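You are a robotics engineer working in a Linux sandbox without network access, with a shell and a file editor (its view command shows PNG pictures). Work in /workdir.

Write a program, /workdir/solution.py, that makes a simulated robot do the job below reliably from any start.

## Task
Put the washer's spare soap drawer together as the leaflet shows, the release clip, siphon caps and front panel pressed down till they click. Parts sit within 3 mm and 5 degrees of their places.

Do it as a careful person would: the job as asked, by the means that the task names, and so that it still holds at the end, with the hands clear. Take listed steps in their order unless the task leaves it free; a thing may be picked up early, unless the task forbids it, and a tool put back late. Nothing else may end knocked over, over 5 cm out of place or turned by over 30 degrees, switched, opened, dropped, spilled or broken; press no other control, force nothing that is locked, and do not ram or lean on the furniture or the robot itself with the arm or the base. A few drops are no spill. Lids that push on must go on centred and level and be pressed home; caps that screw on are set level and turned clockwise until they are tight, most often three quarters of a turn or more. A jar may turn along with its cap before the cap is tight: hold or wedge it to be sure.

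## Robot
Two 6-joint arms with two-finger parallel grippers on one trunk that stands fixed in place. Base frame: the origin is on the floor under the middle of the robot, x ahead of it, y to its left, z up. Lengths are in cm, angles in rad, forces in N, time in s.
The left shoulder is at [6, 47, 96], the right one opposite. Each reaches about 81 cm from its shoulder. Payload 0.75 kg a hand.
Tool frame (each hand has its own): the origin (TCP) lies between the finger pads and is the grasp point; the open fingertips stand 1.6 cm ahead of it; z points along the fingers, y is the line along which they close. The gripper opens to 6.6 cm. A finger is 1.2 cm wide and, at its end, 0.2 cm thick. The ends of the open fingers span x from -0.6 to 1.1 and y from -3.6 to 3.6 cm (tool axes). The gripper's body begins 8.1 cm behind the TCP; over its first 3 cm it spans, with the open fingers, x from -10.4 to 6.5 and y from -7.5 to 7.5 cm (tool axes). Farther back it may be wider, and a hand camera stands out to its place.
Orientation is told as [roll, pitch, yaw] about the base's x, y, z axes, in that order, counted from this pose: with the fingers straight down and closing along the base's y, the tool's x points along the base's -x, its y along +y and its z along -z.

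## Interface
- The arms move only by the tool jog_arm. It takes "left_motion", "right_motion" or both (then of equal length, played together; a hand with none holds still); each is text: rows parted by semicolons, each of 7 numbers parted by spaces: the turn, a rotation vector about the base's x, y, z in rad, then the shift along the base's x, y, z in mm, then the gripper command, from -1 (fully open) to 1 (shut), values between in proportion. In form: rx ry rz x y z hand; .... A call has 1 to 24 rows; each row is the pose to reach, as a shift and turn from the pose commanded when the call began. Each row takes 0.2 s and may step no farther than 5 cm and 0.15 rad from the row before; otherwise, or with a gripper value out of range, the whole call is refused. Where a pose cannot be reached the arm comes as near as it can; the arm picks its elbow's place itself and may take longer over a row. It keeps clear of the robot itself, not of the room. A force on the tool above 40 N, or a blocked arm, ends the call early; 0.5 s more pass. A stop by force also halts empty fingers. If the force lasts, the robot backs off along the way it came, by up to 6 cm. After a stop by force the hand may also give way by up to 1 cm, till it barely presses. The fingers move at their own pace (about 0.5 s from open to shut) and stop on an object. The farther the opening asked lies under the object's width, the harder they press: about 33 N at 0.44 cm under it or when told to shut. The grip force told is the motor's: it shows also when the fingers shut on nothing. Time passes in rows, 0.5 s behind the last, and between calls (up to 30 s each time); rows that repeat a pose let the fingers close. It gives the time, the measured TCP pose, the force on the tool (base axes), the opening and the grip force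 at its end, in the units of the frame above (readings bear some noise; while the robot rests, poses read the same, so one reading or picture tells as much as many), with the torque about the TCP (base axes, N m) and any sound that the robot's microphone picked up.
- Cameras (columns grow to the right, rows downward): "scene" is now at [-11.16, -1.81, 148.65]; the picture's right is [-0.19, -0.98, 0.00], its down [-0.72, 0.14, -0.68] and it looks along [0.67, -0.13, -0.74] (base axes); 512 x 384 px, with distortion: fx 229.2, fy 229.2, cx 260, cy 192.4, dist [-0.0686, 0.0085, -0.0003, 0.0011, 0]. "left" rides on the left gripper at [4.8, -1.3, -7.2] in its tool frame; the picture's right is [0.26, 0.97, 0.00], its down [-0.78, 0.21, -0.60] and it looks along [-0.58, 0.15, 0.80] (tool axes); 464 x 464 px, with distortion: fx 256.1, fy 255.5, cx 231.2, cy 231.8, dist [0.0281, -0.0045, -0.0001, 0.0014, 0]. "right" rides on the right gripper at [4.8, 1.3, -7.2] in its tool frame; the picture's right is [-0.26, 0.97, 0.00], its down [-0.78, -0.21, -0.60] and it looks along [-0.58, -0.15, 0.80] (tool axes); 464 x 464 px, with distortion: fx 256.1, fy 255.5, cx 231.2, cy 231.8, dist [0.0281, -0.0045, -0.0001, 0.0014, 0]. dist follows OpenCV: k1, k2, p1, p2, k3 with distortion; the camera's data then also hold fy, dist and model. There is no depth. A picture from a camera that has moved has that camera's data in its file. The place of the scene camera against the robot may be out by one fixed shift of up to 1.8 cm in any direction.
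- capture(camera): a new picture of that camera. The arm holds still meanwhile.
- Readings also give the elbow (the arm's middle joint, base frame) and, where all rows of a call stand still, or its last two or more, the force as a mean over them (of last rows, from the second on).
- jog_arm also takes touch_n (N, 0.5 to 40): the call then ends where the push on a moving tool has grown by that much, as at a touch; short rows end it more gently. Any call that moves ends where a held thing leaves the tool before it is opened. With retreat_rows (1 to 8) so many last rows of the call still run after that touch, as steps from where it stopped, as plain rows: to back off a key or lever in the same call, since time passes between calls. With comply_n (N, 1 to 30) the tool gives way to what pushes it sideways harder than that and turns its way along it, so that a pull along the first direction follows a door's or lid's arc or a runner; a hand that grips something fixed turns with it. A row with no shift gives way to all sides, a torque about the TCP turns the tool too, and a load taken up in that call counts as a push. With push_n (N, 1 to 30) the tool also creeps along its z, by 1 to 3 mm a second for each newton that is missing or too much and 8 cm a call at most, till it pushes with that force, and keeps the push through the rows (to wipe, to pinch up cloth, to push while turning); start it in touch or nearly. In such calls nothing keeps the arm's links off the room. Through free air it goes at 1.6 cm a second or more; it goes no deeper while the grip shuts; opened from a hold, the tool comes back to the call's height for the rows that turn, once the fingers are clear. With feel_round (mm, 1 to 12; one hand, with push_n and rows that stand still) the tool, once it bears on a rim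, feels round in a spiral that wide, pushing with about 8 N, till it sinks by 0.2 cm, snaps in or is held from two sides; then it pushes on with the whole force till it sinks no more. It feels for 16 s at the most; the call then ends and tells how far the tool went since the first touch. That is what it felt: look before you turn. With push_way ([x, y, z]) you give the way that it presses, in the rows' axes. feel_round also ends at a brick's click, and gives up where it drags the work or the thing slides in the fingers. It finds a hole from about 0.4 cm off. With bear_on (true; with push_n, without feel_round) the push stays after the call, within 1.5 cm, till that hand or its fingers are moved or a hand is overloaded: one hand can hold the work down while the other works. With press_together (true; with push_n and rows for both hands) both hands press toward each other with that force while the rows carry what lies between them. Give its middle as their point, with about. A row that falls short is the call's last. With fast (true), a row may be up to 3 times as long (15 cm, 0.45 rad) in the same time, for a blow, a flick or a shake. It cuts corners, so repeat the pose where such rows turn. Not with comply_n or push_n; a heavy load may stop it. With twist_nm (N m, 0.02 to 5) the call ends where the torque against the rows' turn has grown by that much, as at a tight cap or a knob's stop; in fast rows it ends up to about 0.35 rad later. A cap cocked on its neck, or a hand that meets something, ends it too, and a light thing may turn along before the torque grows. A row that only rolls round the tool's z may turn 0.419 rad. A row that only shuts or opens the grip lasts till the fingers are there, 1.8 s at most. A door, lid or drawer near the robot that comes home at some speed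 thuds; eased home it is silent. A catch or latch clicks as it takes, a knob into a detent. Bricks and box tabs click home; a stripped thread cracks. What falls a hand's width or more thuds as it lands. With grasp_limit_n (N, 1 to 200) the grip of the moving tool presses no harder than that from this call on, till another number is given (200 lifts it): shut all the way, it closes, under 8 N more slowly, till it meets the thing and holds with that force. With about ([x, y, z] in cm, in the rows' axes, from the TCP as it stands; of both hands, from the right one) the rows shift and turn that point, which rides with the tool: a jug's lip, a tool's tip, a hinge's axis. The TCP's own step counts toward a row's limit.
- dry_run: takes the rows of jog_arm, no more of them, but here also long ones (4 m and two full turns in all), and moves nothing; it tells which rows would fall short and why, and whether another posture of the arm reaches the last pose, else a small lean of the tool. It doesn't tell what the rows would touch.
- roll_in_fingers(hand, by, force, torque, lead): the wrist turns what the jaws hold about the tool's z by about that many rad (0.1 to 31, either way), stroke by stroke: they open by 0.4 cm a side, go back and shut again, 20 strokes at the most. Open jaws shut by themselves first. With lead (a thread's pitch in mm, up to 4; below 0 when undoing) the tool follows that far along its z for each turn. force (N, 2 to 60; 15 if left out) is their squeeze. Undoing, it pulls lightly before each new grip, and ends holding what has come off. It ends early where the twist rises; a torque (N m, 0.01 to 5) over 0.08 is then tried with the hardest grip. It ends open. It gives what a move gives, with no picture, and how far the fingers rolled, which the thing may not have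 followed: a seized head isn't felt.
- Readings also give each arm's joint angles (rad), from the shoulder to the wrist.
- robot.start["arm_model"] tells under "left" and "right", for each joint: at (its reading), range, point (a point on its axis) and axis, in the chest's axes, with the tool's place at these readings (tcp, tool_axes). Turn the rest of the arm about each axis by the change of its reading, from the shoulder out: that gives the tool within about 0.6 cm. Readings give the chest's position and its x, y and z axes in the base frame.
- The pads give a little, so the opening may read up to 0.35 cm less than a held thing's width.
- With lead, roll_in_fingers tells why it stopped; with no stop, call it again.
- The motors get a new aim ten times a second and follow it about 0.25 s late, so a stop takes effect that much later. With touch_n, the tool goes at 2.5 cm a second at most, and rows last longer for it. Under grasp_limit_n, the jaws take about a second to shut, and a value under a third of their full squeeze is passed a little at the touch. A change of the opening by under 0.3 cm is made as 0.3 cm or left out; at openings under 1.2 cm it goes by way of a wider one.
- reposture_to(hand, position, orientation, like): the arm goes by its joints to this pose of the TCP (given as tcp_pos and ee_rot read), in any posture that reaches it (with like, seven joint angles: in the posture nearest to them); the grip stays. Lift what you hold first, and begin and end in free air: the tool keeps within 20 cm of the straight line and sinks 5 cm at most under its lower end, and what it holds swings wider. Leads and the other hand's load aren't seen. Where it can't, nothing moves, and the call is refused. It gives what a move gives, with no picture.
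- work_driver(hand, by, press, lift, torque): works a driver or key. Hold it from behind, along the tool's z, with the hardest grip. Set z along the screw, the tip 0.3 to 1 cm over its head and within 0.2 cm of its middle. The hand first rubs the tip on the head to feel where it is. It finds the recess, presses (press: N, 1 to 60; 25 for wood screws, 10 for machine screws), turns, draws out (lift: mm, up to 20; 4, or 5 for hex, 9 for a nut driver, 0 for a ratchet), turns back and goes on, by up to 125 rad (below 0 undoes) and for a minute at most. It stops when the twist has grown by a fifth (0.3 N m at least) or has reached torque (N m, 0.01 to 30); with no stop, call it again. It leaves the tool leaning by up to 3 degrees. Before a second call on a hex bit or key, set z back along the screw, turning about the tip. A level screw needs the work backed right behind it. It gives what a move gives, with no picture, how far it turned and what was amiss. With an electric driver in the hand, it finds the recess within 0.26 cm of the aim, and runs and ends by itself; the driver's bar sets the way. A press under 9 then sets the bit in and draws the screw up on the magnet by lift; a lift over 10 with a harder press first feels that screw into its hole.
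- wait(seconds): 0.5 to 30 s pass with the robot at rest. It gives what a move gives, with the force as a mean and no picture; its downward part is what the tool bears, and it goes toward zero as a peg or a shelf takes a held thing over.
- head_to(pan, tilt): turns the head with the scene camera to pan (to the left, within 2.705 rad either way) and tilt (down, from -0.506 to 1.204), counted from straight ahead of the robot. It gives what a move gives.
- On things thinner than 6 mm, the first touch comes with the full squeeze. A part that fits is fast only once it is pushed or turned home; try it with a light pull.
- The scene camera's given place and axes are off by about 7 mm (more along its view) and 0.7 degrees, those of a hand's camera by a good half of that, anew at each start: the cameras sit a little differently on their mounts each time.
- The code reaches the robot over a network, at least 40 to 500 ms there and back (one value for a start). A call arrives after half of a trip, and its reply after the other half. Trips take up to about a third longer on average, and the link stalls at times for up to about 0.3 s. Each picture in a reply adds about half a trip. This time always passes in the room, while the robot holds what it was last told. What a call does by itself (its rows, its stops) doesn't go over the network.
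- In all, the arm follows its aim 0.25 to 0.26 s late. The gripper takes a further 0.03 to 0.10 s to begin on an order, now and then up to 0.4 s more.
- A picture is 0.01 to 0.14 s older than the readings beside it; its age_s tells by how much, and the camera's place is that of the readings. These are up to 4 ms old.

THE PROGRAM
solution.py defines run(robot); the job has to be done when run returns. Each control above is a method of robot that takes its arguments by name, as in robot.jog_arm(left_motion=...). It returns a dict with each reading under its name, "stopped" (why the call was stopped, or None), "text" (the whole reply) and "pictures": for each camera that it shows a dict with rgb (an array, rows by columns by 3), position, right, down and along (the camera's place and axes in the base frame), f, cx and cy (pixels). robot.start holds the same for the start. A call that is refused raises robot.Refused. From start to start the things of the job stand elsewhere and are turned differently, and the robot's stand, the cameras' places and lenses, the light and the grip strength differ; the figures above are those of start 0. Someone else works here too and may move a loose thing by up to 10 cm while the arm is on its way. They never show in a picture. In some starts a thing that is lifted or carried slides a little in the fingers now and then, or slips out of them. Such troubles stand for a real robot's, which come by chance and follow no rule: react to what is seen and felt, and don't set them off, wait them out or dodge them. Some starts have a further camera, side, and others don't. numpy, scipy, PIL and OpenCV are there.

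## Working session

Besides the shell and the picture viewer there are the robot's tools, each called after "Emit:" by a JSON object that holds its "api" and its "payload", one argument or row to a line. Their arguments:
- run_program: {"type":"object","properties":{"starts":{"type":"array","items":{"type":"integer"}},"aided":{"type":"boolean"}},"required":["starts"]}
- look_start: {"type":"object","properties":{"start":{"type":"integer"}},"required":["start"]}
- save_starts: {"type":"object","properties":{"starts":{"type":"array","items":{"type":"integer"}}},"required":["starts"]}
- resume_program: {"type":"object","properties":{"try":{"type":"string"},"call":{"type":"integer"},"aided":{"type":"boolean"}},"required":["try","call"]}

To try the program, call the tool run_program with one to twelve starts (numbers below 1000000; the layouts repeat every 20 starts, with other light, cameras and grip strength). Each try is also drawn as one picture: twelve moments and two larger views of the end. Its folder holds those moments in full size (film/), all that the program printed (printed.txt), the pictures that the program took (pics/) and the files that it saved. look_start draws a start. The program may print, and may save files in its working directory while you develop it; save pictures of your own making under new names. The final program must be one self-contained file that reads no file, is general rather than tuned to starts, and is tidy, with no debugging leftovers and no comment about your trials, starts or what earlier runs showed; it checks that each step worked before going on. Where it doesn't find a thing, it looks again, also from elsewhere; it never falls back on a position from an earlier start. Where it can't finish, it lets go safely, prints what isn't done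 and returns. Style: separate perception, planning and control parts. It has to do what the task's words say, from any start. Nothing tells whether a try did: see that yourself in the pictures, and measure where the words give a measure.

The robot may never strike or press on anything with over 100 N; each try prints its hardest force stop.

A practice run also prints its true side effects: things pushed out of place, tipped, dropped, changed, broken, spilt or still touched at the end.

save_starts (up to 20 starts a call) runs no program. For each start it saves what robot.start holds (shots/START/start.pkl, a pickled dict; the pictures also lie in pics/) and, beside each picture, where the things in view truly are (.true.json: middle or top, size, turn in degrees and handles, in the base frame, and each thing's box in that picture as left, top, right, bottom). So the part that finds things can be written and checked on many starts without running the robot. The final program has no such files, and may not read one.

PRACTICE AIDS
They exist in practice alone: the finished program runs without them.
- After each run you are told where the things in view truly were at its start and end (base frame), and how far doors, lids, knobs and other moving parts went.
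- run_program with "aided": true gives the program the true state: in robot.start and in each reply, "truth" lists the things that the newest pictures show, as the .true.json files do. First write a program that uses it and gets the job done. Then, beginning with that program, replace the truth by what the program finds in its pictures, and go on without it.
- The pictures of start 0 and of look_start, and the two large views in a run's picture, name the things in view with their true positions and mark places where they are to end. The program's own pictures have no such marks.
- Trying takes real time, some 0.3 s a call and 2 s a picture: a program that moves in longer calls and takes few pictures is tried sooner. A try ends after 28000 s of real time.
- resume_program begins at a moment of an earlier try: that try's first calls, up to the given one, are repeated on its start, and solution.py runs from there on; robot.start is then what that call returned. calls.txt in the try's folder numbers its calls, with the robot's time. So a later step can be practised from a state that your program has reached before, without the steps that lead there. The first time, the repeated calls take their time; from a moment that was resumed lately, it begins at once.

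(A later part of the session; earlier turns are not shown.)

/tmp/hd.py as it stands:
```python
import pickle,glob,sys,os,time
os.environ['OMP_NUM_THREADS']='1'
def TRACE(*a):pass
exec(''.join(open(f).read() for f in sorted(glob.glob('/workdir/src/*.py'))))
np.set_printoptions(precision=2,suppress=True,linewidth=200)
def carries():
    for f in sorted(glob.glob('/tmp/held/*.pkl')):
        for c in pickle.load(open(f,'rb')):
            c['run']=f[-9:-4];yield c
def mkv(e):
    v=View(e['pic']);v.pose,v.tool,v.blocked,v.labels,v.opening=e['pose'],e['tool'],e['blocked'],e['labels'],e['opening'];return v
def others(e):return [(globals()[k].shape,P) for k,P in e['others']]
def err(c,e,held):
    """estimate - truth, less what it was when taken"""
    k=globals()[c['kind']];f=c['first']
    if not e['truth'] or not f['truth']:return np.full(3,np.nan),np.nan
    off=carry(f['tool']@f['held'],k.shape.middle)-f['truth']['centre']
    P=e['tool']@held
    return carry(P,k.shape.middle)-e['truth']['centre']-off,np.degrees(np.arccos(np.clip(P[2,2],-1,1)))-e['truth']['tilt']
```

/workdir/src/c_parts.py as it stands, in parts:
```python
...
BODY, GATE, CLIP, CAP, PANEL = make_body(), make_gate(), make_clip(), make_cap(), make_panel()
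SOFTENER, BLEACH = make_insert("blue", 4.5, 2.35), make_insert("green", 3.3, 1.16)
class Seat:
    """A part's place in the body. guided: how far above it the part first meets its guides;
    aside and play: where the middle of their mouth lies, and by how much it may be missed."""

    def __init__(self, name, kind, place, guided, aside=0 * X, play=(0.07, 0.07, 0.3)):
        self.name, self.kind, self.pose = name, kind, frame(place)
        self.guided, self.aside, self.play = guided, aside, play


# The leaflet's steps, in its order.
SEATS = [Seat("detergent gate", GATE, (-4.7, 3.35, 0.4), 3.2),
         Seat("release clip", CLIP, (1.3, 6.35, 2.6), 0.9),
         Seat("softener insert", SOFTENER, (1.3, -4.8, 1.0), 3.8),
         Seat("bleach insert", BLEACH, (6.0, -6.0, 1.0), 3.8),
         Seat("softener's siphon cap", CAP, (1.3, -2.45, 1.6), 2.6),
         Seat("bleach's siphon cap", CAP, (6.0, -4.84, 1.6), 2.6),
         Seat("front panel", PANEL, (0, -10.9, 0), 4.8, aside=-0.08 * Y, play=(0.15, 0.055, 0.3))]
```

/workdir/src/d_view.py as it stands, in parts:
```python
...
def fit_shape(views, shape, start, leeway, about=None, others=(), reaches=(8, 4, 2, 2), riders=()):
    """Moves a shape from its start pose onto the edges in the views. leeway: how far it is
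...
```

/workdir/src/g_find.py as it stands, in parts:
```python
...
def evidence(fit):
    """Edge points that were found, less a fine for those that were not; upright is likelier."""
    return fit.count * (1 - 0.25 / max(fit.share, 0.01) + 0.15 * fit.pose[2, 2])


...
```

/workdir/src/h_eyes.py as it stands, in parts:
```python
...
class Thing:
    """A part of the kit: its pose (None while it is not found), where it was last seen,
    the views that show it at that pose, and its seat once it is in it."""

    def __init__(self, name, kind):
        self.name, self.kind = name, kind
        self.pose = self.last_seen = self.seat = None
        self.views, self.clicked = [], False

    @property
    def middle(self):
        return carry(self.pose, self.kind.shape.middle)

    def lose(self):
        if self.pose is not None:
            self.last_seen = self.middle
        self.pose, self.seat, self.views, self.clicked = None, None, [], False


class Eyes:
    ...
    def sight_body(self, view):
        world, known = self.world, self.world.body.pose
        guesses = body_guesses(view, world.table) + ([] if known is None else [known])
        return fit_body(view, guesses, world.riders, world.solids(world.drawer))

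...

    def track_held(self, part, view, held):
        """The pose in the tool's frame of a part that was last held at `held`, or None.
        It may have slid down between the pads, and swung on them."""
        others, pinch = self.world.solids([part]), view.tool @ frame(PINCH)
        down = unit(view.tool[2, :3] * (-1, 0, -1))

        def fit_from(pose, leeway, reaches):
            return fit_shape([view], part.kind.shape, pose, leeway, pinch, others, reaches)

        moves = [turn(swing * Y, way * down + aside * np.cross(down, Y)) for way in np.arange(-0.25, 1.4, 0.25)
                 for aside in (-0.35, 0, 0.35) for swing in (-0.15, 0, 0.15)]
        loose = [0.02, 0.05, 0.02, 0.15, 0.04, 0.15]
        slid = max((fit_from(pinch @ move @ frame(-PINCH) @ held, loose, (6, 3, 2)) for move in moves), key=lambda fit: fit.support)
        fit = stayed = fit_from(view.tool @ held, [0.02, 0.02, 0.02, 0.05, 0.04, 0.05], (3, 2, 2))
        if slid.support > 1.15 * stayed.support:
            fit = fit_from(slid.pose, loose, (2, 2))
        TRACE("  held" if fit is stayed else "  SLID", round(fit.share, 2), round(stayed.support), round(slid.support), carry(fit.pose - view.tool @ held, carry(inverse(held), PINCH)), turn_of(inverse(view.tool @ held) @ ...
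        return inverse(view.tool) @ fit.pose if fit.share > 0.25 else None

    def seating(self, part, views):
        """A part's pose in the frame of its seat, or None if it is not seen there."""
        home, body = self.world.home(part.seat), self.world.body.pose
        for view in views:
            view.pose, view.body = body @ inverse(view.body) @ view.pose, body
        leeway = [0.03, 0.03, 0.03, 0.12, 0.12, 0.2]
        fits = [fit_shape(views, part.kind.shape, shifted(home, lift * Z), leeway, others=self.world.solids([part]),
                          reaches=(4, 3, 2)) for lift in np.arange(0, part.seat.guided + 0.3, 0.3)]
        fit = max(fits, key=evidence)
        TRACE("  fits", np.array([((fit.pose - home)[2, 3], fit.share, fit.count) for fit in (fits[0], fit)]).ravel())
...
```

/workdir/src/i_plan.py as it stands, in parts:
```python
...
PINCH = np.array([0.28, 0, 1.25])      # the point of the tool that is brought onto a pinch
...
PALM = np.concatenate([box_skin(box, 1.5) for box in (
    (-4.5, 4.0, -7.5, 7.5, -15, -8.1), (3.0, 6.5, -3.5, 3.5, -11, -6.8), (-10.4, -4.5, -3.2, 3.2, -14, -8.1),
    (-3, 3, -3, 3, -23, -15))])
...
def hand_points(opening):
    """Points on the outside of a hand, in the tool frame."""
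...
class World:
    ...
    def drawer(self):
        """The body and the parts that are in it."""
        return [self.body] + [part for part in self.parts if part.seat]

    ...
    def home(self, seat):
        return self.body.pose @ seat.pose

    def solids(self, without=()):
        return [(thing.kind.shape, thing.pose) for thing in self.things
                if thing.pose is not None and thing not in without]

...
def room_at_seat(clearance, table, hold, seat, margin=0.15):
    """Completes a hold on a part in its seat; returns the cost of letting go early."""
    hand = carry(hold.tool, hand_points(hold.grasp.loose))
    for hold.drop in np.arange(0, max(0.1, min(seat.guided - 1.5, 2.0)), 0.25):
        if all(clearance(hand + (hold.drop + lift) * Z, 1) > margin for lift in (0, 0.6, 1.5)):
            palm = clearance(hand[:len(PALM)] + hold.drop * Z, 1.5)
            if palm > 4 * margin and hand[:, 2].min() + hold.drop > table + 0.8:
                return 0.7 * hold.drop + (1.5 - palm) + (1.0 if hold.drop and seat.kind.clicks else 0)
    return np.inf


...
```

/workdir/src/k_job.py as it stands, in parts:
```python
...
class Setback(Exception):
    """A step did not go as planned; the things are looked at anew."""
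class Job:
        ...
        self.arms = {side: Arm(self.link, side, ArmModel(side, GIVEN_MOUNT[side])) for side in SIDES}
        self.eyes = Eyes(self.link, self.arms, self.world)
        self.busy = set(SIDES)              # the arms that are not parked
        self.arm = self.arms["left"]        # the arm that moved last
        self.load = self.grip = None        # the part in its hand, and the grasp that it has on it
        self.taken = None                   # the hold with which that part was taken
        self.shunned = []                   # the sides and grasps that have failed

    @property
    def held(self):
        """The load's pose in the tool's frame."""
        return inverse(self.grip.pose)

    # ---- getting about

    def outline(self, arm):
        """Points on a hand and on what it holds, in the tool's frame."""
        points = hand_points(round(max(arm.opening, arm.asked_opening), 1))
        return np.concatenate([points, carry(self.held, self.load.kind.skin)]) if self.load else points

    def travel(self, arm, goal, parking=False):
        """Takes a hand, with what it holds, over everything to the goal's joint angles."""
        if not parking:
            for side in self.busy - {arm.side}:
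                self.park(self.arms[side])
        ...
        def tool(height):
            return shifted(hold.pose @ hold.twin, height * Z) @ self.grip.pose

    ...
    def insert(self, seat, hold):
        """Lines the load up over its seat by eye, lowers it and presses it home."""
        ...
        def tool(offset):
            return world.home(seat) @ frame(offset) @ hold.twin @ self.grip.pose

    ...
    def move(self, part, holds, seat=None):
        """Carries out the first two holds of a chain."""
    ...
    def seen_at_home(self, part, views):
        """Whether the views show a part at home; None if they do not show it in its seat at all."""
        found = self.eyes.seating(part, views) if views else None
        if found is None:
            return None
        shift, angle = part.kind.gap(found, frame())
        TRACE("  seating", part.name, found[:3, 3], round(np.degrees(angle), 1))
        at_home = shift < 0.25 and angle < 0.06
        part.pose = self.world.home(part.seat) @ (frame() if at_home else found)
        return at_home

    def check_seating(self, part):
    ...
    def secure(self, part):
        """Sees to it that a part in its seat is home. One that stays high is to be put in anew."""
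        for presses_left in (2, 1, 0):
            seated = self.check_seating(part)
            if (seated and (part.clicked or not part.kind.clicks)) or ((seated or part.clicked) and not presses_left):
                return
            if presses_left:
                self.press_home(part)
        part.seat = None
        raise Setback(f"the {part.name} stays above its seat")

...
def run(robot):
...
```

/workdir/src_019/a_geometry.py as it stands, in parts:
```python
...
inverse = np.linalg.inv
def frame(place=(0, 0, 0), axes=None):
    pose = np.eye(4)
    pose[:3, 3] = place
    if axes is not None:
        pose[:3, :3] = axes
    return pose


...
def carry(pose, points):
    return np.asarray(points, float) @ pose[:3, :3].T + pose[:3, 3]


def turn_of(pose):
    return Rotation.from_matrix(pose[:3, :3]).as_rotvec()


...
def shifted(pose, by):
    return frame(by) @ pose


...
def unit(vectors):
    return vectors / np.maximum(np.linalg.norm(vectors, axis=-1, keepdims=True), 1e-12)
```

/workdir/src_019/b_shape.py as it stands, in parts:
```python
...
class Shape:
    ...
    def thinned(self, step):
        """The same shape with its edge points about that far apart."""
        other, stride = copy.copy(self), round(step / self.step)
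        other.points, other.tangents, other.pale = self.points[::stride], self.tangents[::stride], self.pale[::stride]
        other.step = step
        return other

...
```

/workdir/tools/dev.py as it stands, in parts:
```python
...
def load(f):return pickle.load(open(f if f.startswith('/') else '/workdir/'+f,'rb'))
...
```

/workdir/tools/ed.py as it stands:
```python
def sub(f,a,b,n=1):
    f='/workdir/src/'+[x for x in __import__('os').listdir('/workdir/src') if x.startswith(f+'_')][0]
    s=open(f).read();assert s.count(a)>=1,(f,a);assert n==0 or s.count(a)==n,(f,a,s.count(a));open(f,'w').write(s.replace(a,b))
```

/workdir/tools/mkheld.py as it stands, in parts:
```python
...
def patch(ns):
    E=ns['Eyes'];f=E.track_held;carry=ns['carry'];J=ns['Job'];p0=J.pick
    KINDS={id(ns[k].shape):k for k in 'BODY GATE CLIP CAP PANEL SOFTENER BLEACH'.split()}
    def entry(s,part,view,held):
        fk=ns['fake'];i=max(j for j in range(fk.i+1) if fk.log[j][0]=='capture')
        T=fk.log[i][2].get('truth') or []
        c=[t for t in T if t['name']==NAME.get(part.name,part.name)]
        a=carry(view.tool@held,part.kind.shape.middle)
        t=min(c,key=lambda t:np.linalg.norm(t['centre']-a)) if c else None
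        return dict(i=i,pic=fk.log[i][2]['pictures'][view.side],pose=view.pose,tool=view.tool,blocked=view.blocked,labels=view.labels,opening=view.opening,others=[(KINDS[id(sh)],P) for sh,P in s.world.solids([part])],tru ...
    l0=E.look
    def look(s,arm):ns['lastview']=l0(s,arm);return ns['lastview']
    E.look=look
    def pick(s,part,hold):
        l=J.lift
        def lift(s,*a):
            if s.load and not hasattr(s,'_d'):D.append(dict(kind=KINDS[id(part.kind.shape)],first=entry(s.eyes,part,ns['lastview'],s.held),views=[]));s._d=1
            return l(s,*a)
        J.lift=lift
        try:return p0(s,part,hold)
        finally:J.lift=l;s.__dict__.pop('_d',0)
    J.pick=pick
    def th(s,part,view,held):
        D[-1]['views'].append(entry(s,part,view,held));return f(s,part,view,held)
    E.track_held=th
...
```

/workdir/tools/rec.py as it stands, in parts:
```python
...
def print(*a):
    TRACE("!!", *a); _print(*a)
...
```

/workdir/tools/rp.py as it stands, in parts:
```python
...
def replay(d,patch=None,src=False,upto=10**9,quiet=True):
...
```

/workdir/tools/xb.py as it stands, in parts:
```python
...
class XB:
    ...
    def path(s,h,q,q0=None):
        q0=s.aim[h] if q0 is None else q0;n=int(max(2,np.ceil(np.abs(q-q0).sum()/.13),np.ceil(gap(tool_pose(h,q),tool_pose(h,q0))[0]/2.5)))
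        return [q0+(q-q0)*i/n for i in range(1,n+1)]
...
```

View /workdir/v/a.png

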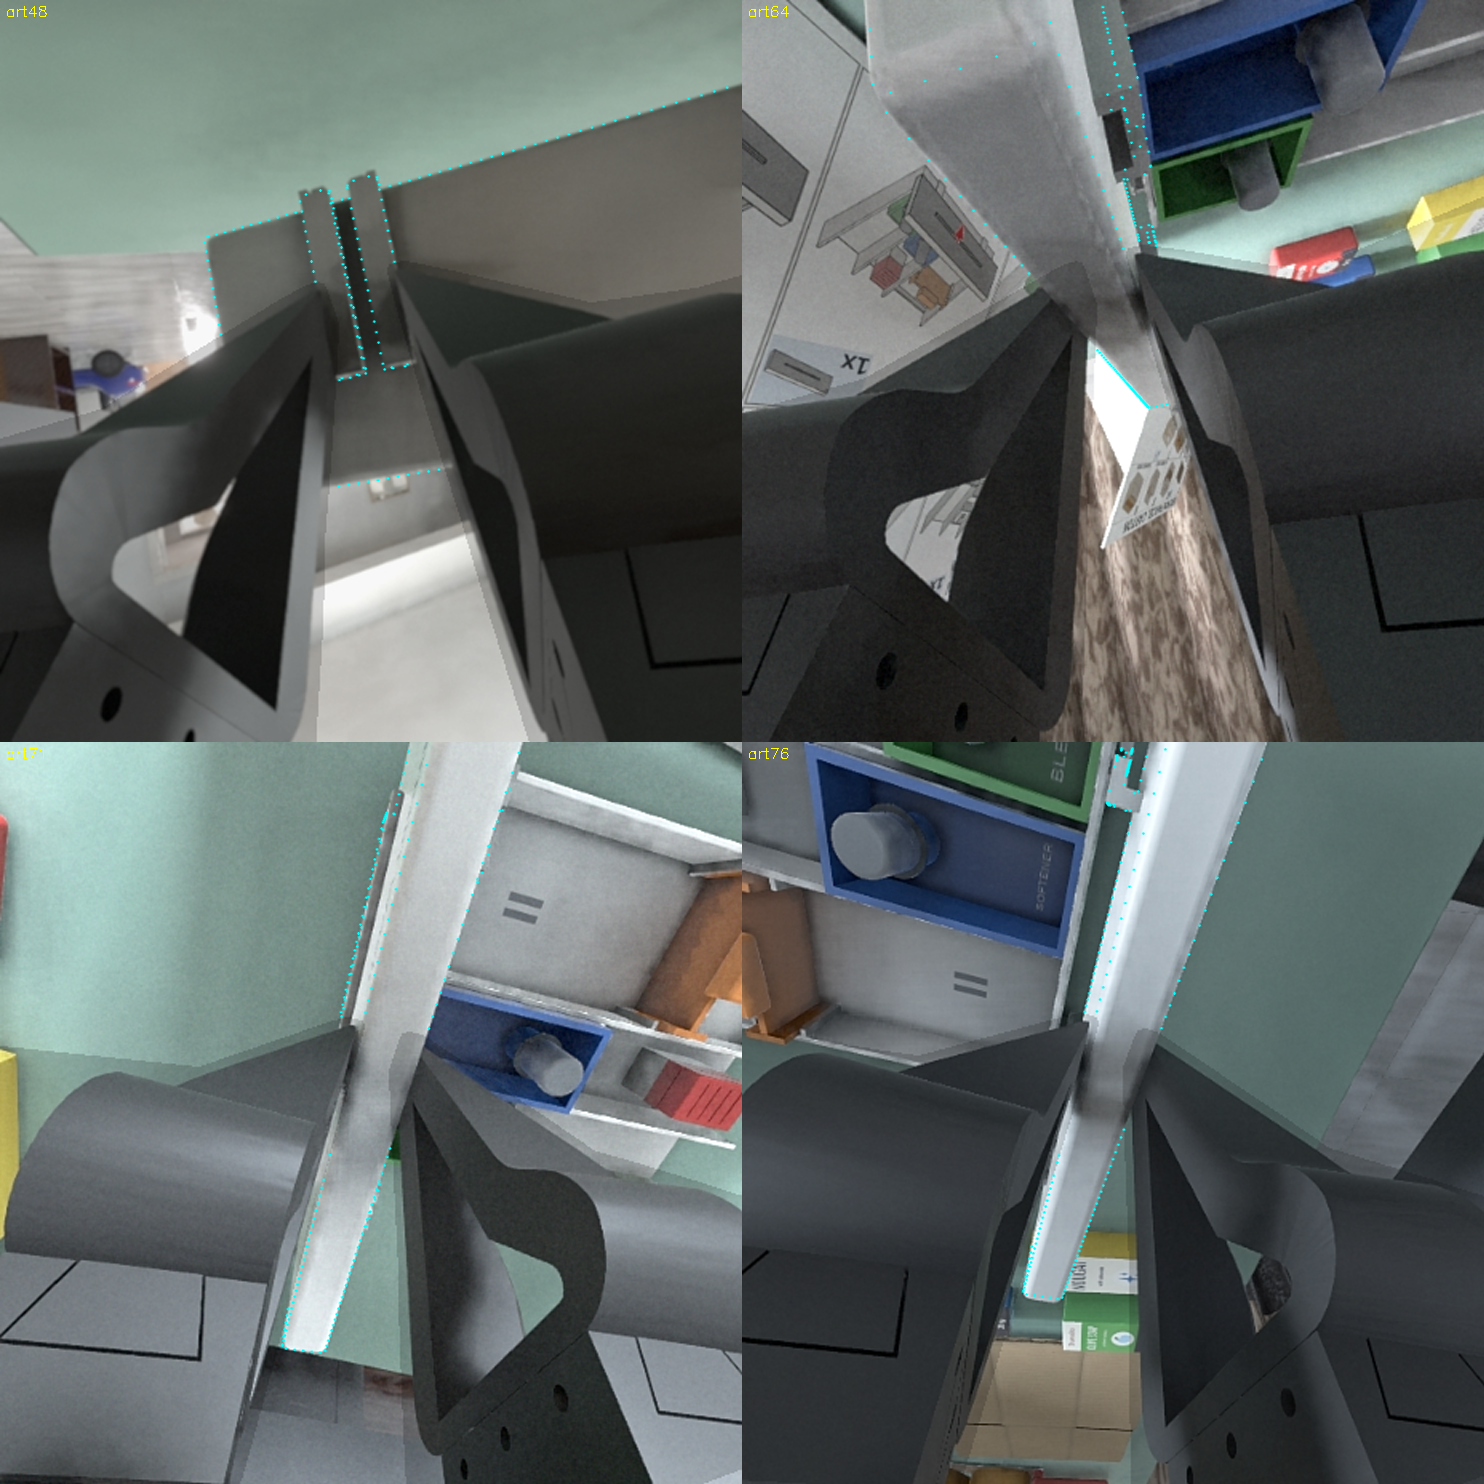

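```bash
cd /workdir && python3 - <<'E'
import sys; sys.path.insert(0,'/workdir/tools')
from ed import sub
sub('d','''        self.on_edge, self.rates = on_edge, rates
        self.support = worth @ (on_edge - 0.2)
''','''        self.on_edge, self.rates, self.worth = on_edge, rates, worth

    def support(self, way=None):
        """How much of the picture's edges bears the fit out; given a way, of those that would tell a shift along it."""
        telling = 1 if way is None else 0.05 + (unit(self.rates) @ way) ** 2
        return (self.worth * telling) @ (self.on_edge - 0.2)
''')
E
cat > /tmp/t32.py <<'E'
exec(open('/tmp/hd.py').read())
def track(kind,view,held,oth,P):
    pinch=view.tool@frame(PINCH);down=unit(view.tool[2,:3]*(-1,0,-1))
    def fit_from(move,leeway,reaches):return fit_shape([view],kind.shape,pinch@move@frame(-PINCH)@held,leeway,pinch,oth,reaches)
    stayed=fit_from(frame(),P['tight'],P['r'])
    slid=max((fit_from(frame(w*down),P['tight2'],P['r']) for w in np.arange(-0.3,1.4,P['step'])),key=lambda f:f.support(down))
    fit=slid if slid.support(down)>P['k']*stayed.support(down)+P['c'] else stayed
    return inverse(view.tool)@fit.pose,fit,stayed,slid,down
V={'a':dict(tight=[.02,.02,.02,.05,.04,.05],tight2=[.02,.02,.02,.05,.04,.05],step=.15,k=1.15,c=1,r=(3,2,2)),
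   'c':dict(tight=[.015,.005,.015,.02,.04,.03],tight2=[.015,.005,.015,.02,.04,.03],step=.1,k=1.15,c=1,r=(3,2,2))}
for name in sys.argv[1:]:
    R=[];S=[]
    for c in carries():
        if c['run']=='art69' and c['kind']=='CLIP':c['views']=[e for e in c['views'] if e['i']==102 or e['i']>140]
        held=c['first']['held'];k=globals()[c['kind']]
        for n,e in enumerate(c['views'][:5]):
            d0=err(c,e,held)[0]
            held,fit,st,sl,dn=track(k,mkv(e),held,others(e),V[name]);d,a=err(c,e,held)
            R.append((c['kind'],*d,a))
            if abs(d[2])>0.24 or abs(a)>3 or fit is sl:print(name,c['run'],c['kind'],e['i'],'dz %.2f -> %.2f'%(d0[2],d[2]),'%.1f'%a,'slid' if fit is sl else 'stay',round(st.support(dn),1),round(sl.support(dn),1))
    for k in 'GATE CLIP SOFTENER BLEACH CAP PANEL'.split():
        A=np.array([r[1:] for r in R if r[0]==k]);print(name,k,len(A),np.sqrt(np.nanmean(A**2,0)))
E
(python3 /tmp/t32.py a > /tmp/a.txt & python3 /tmp/t32.py c > /tmp/b.txt; wait); cat /tmp/a.txt /tmp/b.txt
```

```text
a art48 PANEL 53 dz 0.05 -> -0.32 -2.2 slid 5.2 9.3
a art48 CAP 282 dz -0.05 -> -0.25 0.6 slid 3.6 5.9
a art55 PANEL 299 dz 0.24 -> 0.24 -0.7 stay 36.7 36.7
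a art55 PANEL 325 dz 0.28 -> -0.04 -0.7 slid 3.6 5.4
a art62 GATE 69 dz 0.09 -> 0.06 0.7 slid 7.9 12.3
a art62 SOFTENER 154 dz 1.02 -> -0.03 -0.2 slid -3.5 33.6
a art63 BLEACH 179 dz -0.06 -> -0.06 0.3 slid 30.1 37.3
a art65 SOFTENER 159 dz 0.33 -> -0.00 0.3 slid 12.2 36.9
a art65 CAP 235 dz 0.31 -> -0.28 -0.6 slid 0.8 2.9
a art65 CAP 243 dz -0.29 -> -0.29 0.2 stay 3.0 3.0
a art65 CAP 251 dz -0.33 -> -0.32 0.2 stay 2.8 2.8
a art69 CAP 315 dz -0.04 -> 0.08 1.1 slid 0.1 3.0
a art69 CAP 362 dz -0.03 -> -0.26 -0.0 slid 2.2 3.8
a art69 CAP 374 dz -0.28 -> -0.28 0.1 stay 2.4 2.4
a art70 CAP 280 dz 0.09 -> -0.13 0.3 slid 1.4 5.2
a art71 BLEACH 240 dz -0.02 -> -0.02 0.4 slid 30.4 36.0
a art72 BLEACH 208 dz 0.57 -> -0.01 0.4 slid 10.8 31.5
a art72 CAP 243 dz -0.04 -> 0.10 2.2 slid 10.2 15.2
a art72 CAP 326 dz 0.24 -> 0.05 0.3 slid 12.5 28.8
a art72 CAP 333 dz 0.16 -> -0.07 -0.6 slid 9.7 24.6
a art72 CAP 340 dz 0.03 -> 0.12 -0.3 slid 7.5 10.5
a art72 PANEL 364 dz 0.51 -> 0.09 0.0 slid 2.8 8.2
a art76 CAP 250 dz -0.00 -> -0.20 -0.6 slid 4.7 6.8
a art77 GATE 53 dz 0.62 -> -0.10 0.3 slid -15.4 61.5
a art77 CLIP 125 dz 0.09 -> -0.05 0.5 slid 32.7 62.3
a art77 PANEL 366 dz 0.33 -> 0.02 -0.0 slid 3.2 5.4
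a GATE 48 [0.12 0.12 0.05 0.53]
a CLIP 66 [0.11 0.14 0.08 1.13]
a SOFTENER 51 [0.13 0.08 0.05 0.56]
a BLEACH 50 [0.13 0.1  0.06 0.74]
a CAP 100 [0.15 0.1  0.12 0.76]
a PANEL 61 [0.13 0.13 0.07 0.6 ]
c art48 GATE 107 dz 0.01 -> 0.06 -0.3 slid 4.6 6.4
c art48 CAP 282 dz -0.05 -> -0.15 0.1 slid 2.3 5.6
c art55 CAP 203 dz -0.02 -> -0.17 0.4 slid 1.2 5.3
c art55 CAP 238 dz 0.11 -> -0.12 -2.7 slid 1.3 2.6
c art55 PANEL 299 dz 0.24 -> 0.24 -0.8 stay 34.1 34.1
c art55 PANEL 325 dz 0.28 -> -0.04 -0.6 slid 3.7 5.3
c art62 GATE 69 dz 0.09 -> 0.05 0.3 slid 7.8 10.8
c art62 SOFTENER 154 dz 1.02 -> -0.03 -0.3 slid -4.4 33.6
c art65 SOFTENER 159 dz 0.33 -> 0.00 0.3 slid 11.1 37.0
c art65 CAP 235 dz 0.31 -> -0.28 -0.6 slid 1.0 2.8
c art65 CAP 243 dz -0.29 -> -0.28 0.3 stay 3.0 3.0
c art65 CAP 251 dz -0.32 -> -0.31 0.2 stay 2.9 2.9
c art67 CAP 344 dz -0.00 -> 0.02 0.6 slid 13.6 17.1
c art69 CAP 337 dz 0.06 -> -0.12 0.4 slid 1.2 3.8
c art70 CAP 280 dz 0.09 -> -0.08 0.5 slid 0.7 4.8
c art72 BLEACH 208 dz 0.57 -> 0.00 0.6 slid 4.2 32.0
c art72 CAP 243 dz -0.04 -> 0.03 -0.3 slid 7.3 9.8
c art72 CAP 326 dz 0.24 -> 0.06 -1.7 slid 10.7 19.8
c art72 CAP 333 dz 0.18 -> -0.04 1.9 slid 10.8 18.8
c art72 PANEL 364 dz 0.51 -> 0.11 -0.1 slid 2.6 8.1
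c art73 CAP 360 dz -0.11 -> -0.18 -0.5 slid 7.2 9.3
c art74 CAP 211 dz -0.04 -> -0.18 0.3 slid 3.3 6.6
c art76 CLIP 125 dz 0.34 -> 0.28 -0.5 stay 3.1 4.0
c art76 CAP 250 dz -0.00 -> -0.15 -0.8 slid 3.0 6.0
c art76 PANEL 292 dz -0.05 -> 0.05 0.4 slid 4.0 6.8
c art77 GATE 53 dz 0.62 -> -0.10 -0.9 slid -15.3 40.8
c art77 CLIP 125 dz 0.09 -> -0.05 0.1 slid 25.0 61.8
c art77 PANEL 366 dz 0.33 -> 0.03 -0.1 slid 2.6 5.0
c GATE 48 [0.12 0.12 0.05 0.44]
c CLIP 66 [0.1  0.14 0.07 0.82]
c SOFTENER 51 [0.13 0.08 0.05 0.55]
c BLEACH 50 [0.13 0.1  0.06 0.65]
c CAP 100 [0.14 0.1  0.11 0.65]
c PANEL 61 [0.13 0.12 0.06 0.47]
```

```bash
cd /workdir && awk '/^front panel/{p=1} p' runs/021_start69/trace.txt | grep -v "^    \[" | head -24 | cut -c1-100; grep -h "  body" runs/02[01]*/trace.txt | awk '{if($3>=80)print int($2*20)/20}' | sort -n | uniq -c | tr '\n' ' '
```

```text
front panel [('l', 0, 1.4), ('l', 0, 1.4)] t 671.6
# 383 pic
  confirm 0.59 0.84 354 [-0.02  0.02  0.01]
   settle 2 0.5
  grasp [-0.02  0.09  0.06] opening 1.31 1.4
# 394 pic
  taken 0.67 [-0.04 -0.06  0.03]
# 397 pic
  held 0.59 57 59 [-0.03 -0.   -0.01] [0.23 0.31 0.07]
  body 0.58 521 [-0.01  0.04 -0.04] [0.01 0.02 0.  ]
  miss [0.16 0.03 7.14] [0.03 0.44 0.04]
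   settle 3 0.9
# 401 pic
  held 0.58 54 59 [-0.02 -0.   -0.02] [-0.07 -0.09  0.01]
  body 0.58 397 [ 0.    0.02 -0.03] [0.02 0.   0.01]
  miss [ 0.07 -0.13  5.16] [ 0.38 -0.13 -0.26]
   settle 3 0.6
# 405 pic
  held 0.55 54 60 [-0.02 -0.   -0.01] [ 0.04  0.48 -0.08]
  body 0.58 395 [-0.04  0.    0.02] [0.01 0.02 0.01]
  miss [-0.06 -0.    5.24] [-0.46  0.53 -0.07]
   settle 3 0.6
# 409 pic
  held 0.56 57 59 [-0.01  0.   -0.02] [-0.   -0.02  0.01]
      2 0.05       5 0.1       1 0.2       2 0.25       1 0.35       8 0.4      16 0.45      45 0.5      85 0.55     131 0.6     126 0.65      80 0.7      31 0.75       8 0.8       1 0.85 
```

```bash
cd /workdir && awk '/^front panel/{p=1} p' runs/021_start69/trace.txt | sed -n '32,62p' | cut -c1-100;  grep -n "  body 0.[0-3]" runs/02[01]*/trace.txt | grep -v start77 | cut -c1-110
```

```text
  body 0.58 400 [ 0.02 -0.04 -0.04] [0.02 0.01 0.01]
  miss [ 0.02 -0.18  5.29] [ 0.33 -0.24  0.11]
   settle 2 0.5
# 412 pic
  held 0.56 54 58 [-0. -0. -0.] [-0.02  0.09 -0.  ]
  body 0.61 402 [-0.04 -0.    0.03] [0.01 0.02 0.01]
  miss [ 0.04 -0.    5.25] [-0.57  0.13 -0.07]
    [ 0.02 -0.06  4.72] 0.11 [ 2.8 -1.7  2.1]
    [ 0.08 -0.08  4.27] 0.17 [ 1.8 -1.1  2.2]
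    [-0.02 -0.08  3.78] 0.18 [ 2.5 -2.1  1.9]
    [-0.04 -0.05  3.15] 0.05 [ 2.4 -1.   3. ]
    [-0.01 -0.07  2.6 ] 0 [ 1.7 -2.2  2.8]
    [-0.06  0.    2.08] 0 [0.1 1.4 1.5]
    [ 0.04 -0.08  1.71] 0.13 [ 1.8 -1.9  2.6]
    [-0.01 -0.01  1.22] 0.14 [ 2.  -0.8  3. ]
    [0.02 0.03 0.66] 0.08 [ 2.1 -1.9  3.1]
    [-0.01  0.04  0.22] 0.14 [ 2.4 -1.9  3. ]
    [0.01 0.02 0.04] 0.18 [ 2.9 -1.9  4.1]
# 425 pic
  held 0.54 55 58 [-0.03 -0.01 -0.  ] [0.16 0.23 0.02]
  body 0.55 245 [-0.02  0.11 -0.05] [0.01 0.01 0.01]
  miss [-0.    0.03  0.11] [ 0.35  0.44 -0.19]
# 426 jog_arm snap None False
  press 14 [-0.07 -0.02 -0.14] [ 8.5 -5.3 19.3] 0.841
  clicked True drop 0.0
# 430 pic
  body 0.59 630 [-0.01 -0.03  0.05] [ 0.02 -0.    0.  ]
  fits [  0.66   0.62 134.21   1.13   0.68 151.99]
  seating front panel [0.09 0.04 1.13] 1.2
# 433 pic
  body 0.26 963 [0.01 0.11 0.02] [-0.01 -0.11 -0.02]
runs/021_start69/trace.txt:128:  body 0.08 471 [ 0.17  0.05 -0.06] [-0.17 -0.05  0.06]
runs/021_start69/trace.txt:438:  body 0.26 963 [0.01 0.11 0.02] [-0.01 -0.11 -0.02]
runs/021_start69/trace.txt:442:  body 0.25 961 [0.02 0.11 0.03] [-0.02 -0.11 -0.03]
runs/021_start76/trace.txt:345:  body 0.37 1206 [-0.03 -0.05 -0.08] [-0.01 -0.    0.  ]
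```

```bash
cd /workdir && cat > tools/mkseat.py <<'E'
"""mkseat.py run... : dumps every seating call to /tmp/seat/RUN.pkl"""
import sys;sys.path.insert(0,'/workdir/tools')
from rp import *
os.makedirs('/tmp/seat',exist_ok=True)
def patch(ns):
    E=ns['Eyes'];f=E.seating;l0=E.look
    KINDS={id(ns[k].shape):k for k in 'BODY GATE CLIP CAP PANEL SOFTENER BLEACH'.split()}
    def look(s,arm):
        v=l0(s,arm);fk=ns['fake'];v.pic=fk.log[fk.i][2]['pictures'][arm.side];return v
    E.look=look
    def g(s,part,views):
        out=f(s,part,views)
        D.append(dict(i=ns['fake'].i,kind=KINDS[id(part.kind.shape)],home=s.world.home(part.seat),guided=part.seat.guided,out=out,others=[(KINDS[id(sh)],P) for sh,P in s.world.solids([part])],
            views=[dict(pic=v.pic,pose=v.pose,tool=v.tool,blocked=v.blocked,labels=v.labels,opening=v.opening) for v in views]))
        return out
    E.seating=g
for r in sys.argv[1:]:
    D=[];replay(r,patch);pickle.dump(D,open(f'/tmp/seat/{r}.pkl','wb'));print(r,len(D),flush=True)
E
export OMP_NUM_THREADS=1; ls -d runs/020* runs/021* | sed 's/runs.//' | grep -v start66 | xargs -P2 -n4 python3 tools/mkseat.py 2>&1 | tr '\n' ' '
cat > /tmp/t34.py <<'E'
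exec(open('/tmp/hd.py').read())
R={}
for f in sorted(glob.glob('/tmp/seat/*.pkl'))[int(sys.argv[1])::2]:
    for c in pickle.load(open(f,'rb')):
        k=globals()[c['kind']];views=[mkv(e) for e in c['views']];oth=others(c)
        lifts=np.arange(-0.9,min(2.5,c['guided']+0.3),0.3)
        fits=[fit_shape(views,k.shape,shifted(c['home'],l*Z),[.03,.03,.03,.12,.12,.2],others=oth,reaches=(4,3,2)) for l in lifts]
        R.setdefault((c['kind'],len(views)),[]).append((f[-6:-4],c['i'],[((F.pose-c['home'])[2,3],evidence(F),F.support(Z),F.support(),F.share) for F in fits]))
pickle.dump(R,open(f'/tmp/seatfit{sys.argv[1]}.pkl','wb'))
E
(python3 /tmp/t34.py 0 & python3 /tmp/t34.py 1; wait)
cat > /tmp/t35.py <<'E'
import pickle,numpy as np
np.set_printoptions(precision=2,suppress=True,linewidth=200)
R={}
for n in (0,1):
    for k,v in pickle.load(open(f'/tmp/seatfit{n}.pkl','rb')).items():R.setdefault(k,[]).extend(v)
for k in sorted(R):
    s=f'{k} n={len(R[k])}'
    for col,name in ((1,'evid'),(2,'supZ'),(3,'sup')):
        z=np.array([max(F,key=lambda f:f[col])[0] for r,i,F in R[k]])
        s+=f' | {name} wrong {np.sum(np.abs(z)>0.25)} {z[np.abs(z)>0.25][:4]}'
    print(s)
E
python3 /tmp/t35.py
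```

```text
Still running in the background as job /tmp/bash_jobs.1000/8400a5d2f27d (pid 7037).
```

```bash
cat /tmp/bash_jobs.1000/8400a5d2f27d/stdout | cut -c1-260; cat /tmp/bash_jobs.1000/8400a5d2f27d/stderr | tail -5
```

```text
021_start64 15 020_start48 14 021_start65 14 020_start55 14 021_start67 14 020_start62 16 020_start63 14 021_start69 17 021_start74 14 021_start70 14 021_start76 15 021_start71 14 021_start72 14 021_start77 15 021_start73 14 ('BLEACH', 1) n=15 | evid wrong 0 [
('BLEACH', 3) n=15 | evid wrong 0 [] | supZ wrong 0 [] | sup wrong 0 []
('CAP', 1) n=30 | evid wrong 0 [] | supZ wrong 0 [] | sup wrong 0 []
('CAP', 3) n=30 | evid wrong 0 [] | supZ wrong 0 [] | sup wrong 0 []
('CLIP', 1) n=15 | evid wrong 0 [] | supZ wrong 0 [] | sup wrong 0 []
('CLIP', 3) n=15 | evid wrong 0 [] | supZ wrong 0 [] | sup wrong 0 []
('GATE', 1) n=15 | evid wrong 1 [0.29] | supZ wrong 0 [] | sup wrong 0 []
('GATE', 3) n=15 | evid wrong 0 [] | supZ wrong 0 [] | sup wrong 0 []
('PANEL', 1) n=20 | evid wrong 9 [0.44 0.53 1.06 0.78] | supZ wrong 6 [0.55 0.3  0.66 0.66] | sup wrong 7 [0.55 0.78 1.13 1.13]
('PANEL', 2) n=3 | evid wrong 0 [] | supZ wrong 0 [] | sup wrong 0 []
('PANEL', 3) n=15 | evid wrong 2 [ 0.29 -0.91] | supZ wrong 1 [0.29] | sup wrong 1 [0.29]
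('SOFTENER', 1) n=15 | evid wrong 0 [] | supZ wrong 2 [0.41 0.47] | sup wrong 0 []
('SOFTENER', 3) n=15 | evid wrong 0 [] | supZ wrong 0 [] | sup wrong 0 []
```

```bash
cd /workdir && cp -r src src_021 && python3 - <<'E'
import sys,re; sys.path.insert(0,'/workdir/tools')
from ed import sub
s=open('/workdir/src/h_eyes.py').read()
a=s.index('    def track_held');
s=s[:a]+'''    def track_held(self, part, view, held):
        """The pose in the tool's frame of a part that was last held at `held`, or None.
        It may have slid down between the pads."""
        others, pinch = self.world.solids([part]), view.tool @ frame(PINCH)
        down = unit(view.tool[2, :3] * (-1, 0, -1))

        def fit_from(way):
            return fit_shape([view], part.kind.shape, view.tool @ shifted(held, way * down),
                             [0.02, 0.02, 0.02, 0.05, 0.04, 0.05], pinch, others, (3, 2, 2))

        stayed = fit_from(0)
        slid = max(map(fit_from, np.arange(-0.45, 1.6, 0.15)), key=lambda fit: fit.support(down))
        fit = slid if slid.support(down) > 1.15 * stayed.support(down) + 1 else stayed
        TRACE("  held" if fit is stayed else "  SLID", round(fit.share, 2), round(stayed.support(down)), round(slid.support(down)), carry(fit.pose - view.tool @ held, carry(inverse(held), PINCH)), turn_of(inverse(view.tool @ held) @ fit.pose) * 57.3)
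        return inverse(view.tool) @ fit.pose if fit.share > 0.25 else None

    def seating(self, part, views):
        """A part's pose in the frame of its seat, or None if it is not seen there."""
        home, body = self.world.home(part.seat), self.world.body.pose
        for view in views:
            view.pose, view.body = body @ inverse(view.body) @ view.pose, body
        leeway = [0.03, 0.03, 0.03, 0.12, 0.12, 0.2]
        fits = [fit_shape(views, part.kind.shape, shifted(home, lift * Z), leeway, others=self.world.solids([part]),
                          reaches=(4, 3, 2)) for lift in np.arange(0, part.seat.guided + 0.3, 0.3)]
        fit = max(fits, key=lambda fit: fit.support() * (1.1 if fit is fits[0] else 1))
        TRACE("  fits", np.array([((fit.pose - home)[2, 3], fit.share, fit.support()) for fit in (fits[0], fit)]).ravel())
        return inverse(home) @ fit.pose if fit.share > 0.28 else None
'''
open('/workdir/src/h_eyes.py','w').write(s)
# riders only for parts seen at home
sub('h','''        self.views, self.clicked = [], False
''','''        self.views, self.clicked, self.at_home = [], False, False
''')
sub('h','''        self.pose, self.seat, self.views, self.clicked = None, None, [], False
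''','''        self.pose, self.seat, self.views, self.clicked, self.at_home = None, None, [], False, False
''')
sub('h','''    the views that show it at that pose, and its seat once it is in it."""''','''    the views that show it at that pose, its seat once it is in it, and whether it has been
    heard to click and seen at home there."""''')
sub('h','world.solids(world.drawer)','world.solids(world.assembled)',0)
sub('i','''    @property
    def riders(self):
        return [(part.kind.shape.thinned(0.3), inverse(self.body.pose) @ part.pose) for part in self.drawer[1:]]
''','''    @property
    def assembled(self):
        """The body and the parts that have been seen at home in it."""
        return [self.body] + [part for part in self.parts if part.at_home]

    @property
    def riders(self):
        return [(part.kind.shape.thinned(0.3), part.seat.pose) for part in self.assembled[1:]]
''')
sub('k','''        at_home = shift < 0.25 and angle < 0.06
        part.pose = self.world.home(part.seat) @ (frame() if at_home else found)
        return at_home
''','''        part.at_home = shift < 0.25 and angle < 0.06
        part.pose = self.world.home(part.seat) @ (frame() if part.at_home else found)
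        return part.at_home
''')
sub('k','''        part.seat = None
        raise Setback(f"the {part.name} stays above its seat")''','''        part.seat, part.at_home = None, False
        raise Setback(f"the {part.name} stays above its seat")''')
# closed fingers at the seat
sub('i','''    hand = carry(hold.tool, hand_points(hold.grasp.loose))
    for hold.drop in''','''    hand = carry(hold.tool, np.concatenate([hand_points(hold.grasp.loose), hand_points(hold.grasp.width)[len(PALM):]]))
    for hold.drop in''')
# entered
sub('c','''    """A part's place in the body. guided: how far above it the part first meets its guides;
    aside and play: where the middle of their mouth lies, and by how much it may be missed."""

    def __init__(self, name, kind, place, guided, aside=0 * X, play=(0.07, 0.07, 0.3)):
        self.name, self.kind, self.pose = name, kind, frame(place)
        self.guided, self.aside, self.play = guided, aside, play
''','''    """A part's place in the body. guided and entered: how far above it the part first meets
    its guides, and is surely in all of them; aside and play: where the middle of their mouth
    lies, and by how much it may be missed."""

    def __init__(self, name, kind, place, guided, entered, aside=0 * X, play=(0.07, 0.07, 0.3)):
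        self.name, self.kind, self.pose = name, kind, frame(place)
        self.guided, self.entered, self.aside, self.play = guided, entered, aside, play
''')
sub('c','(-4.7, 3.35, 0.4), 3.2)','(-4.7, 3.35, 0.4), 3.2, 2.3)')
sub('c','(1.3, 6.35, 2.6), 0.9)','(1.3, 6.35, 2.6), 0.9, 0.6)')
sub('c','1.0), 3.8)','1.0), 3.8, 2.2)',2)
sub('c','1.6), 2.6)','1.6), 2.6, 1.7)',2)
sub('c','(0, -10.9, 0), 4.8,','(0, -10.9, 0), 4.8, 3.4,')
E
grep -n "def insert" -A48 src/k_job.py | head -5
```

```text
209:    def insert(self, seat, hold):
210-        """Lines the load up over its seat by eye, lowers it and presses it home."""
211-        arm, part, world = self.arm, self.load, self.world
212-
213-        def tool(offset):
```

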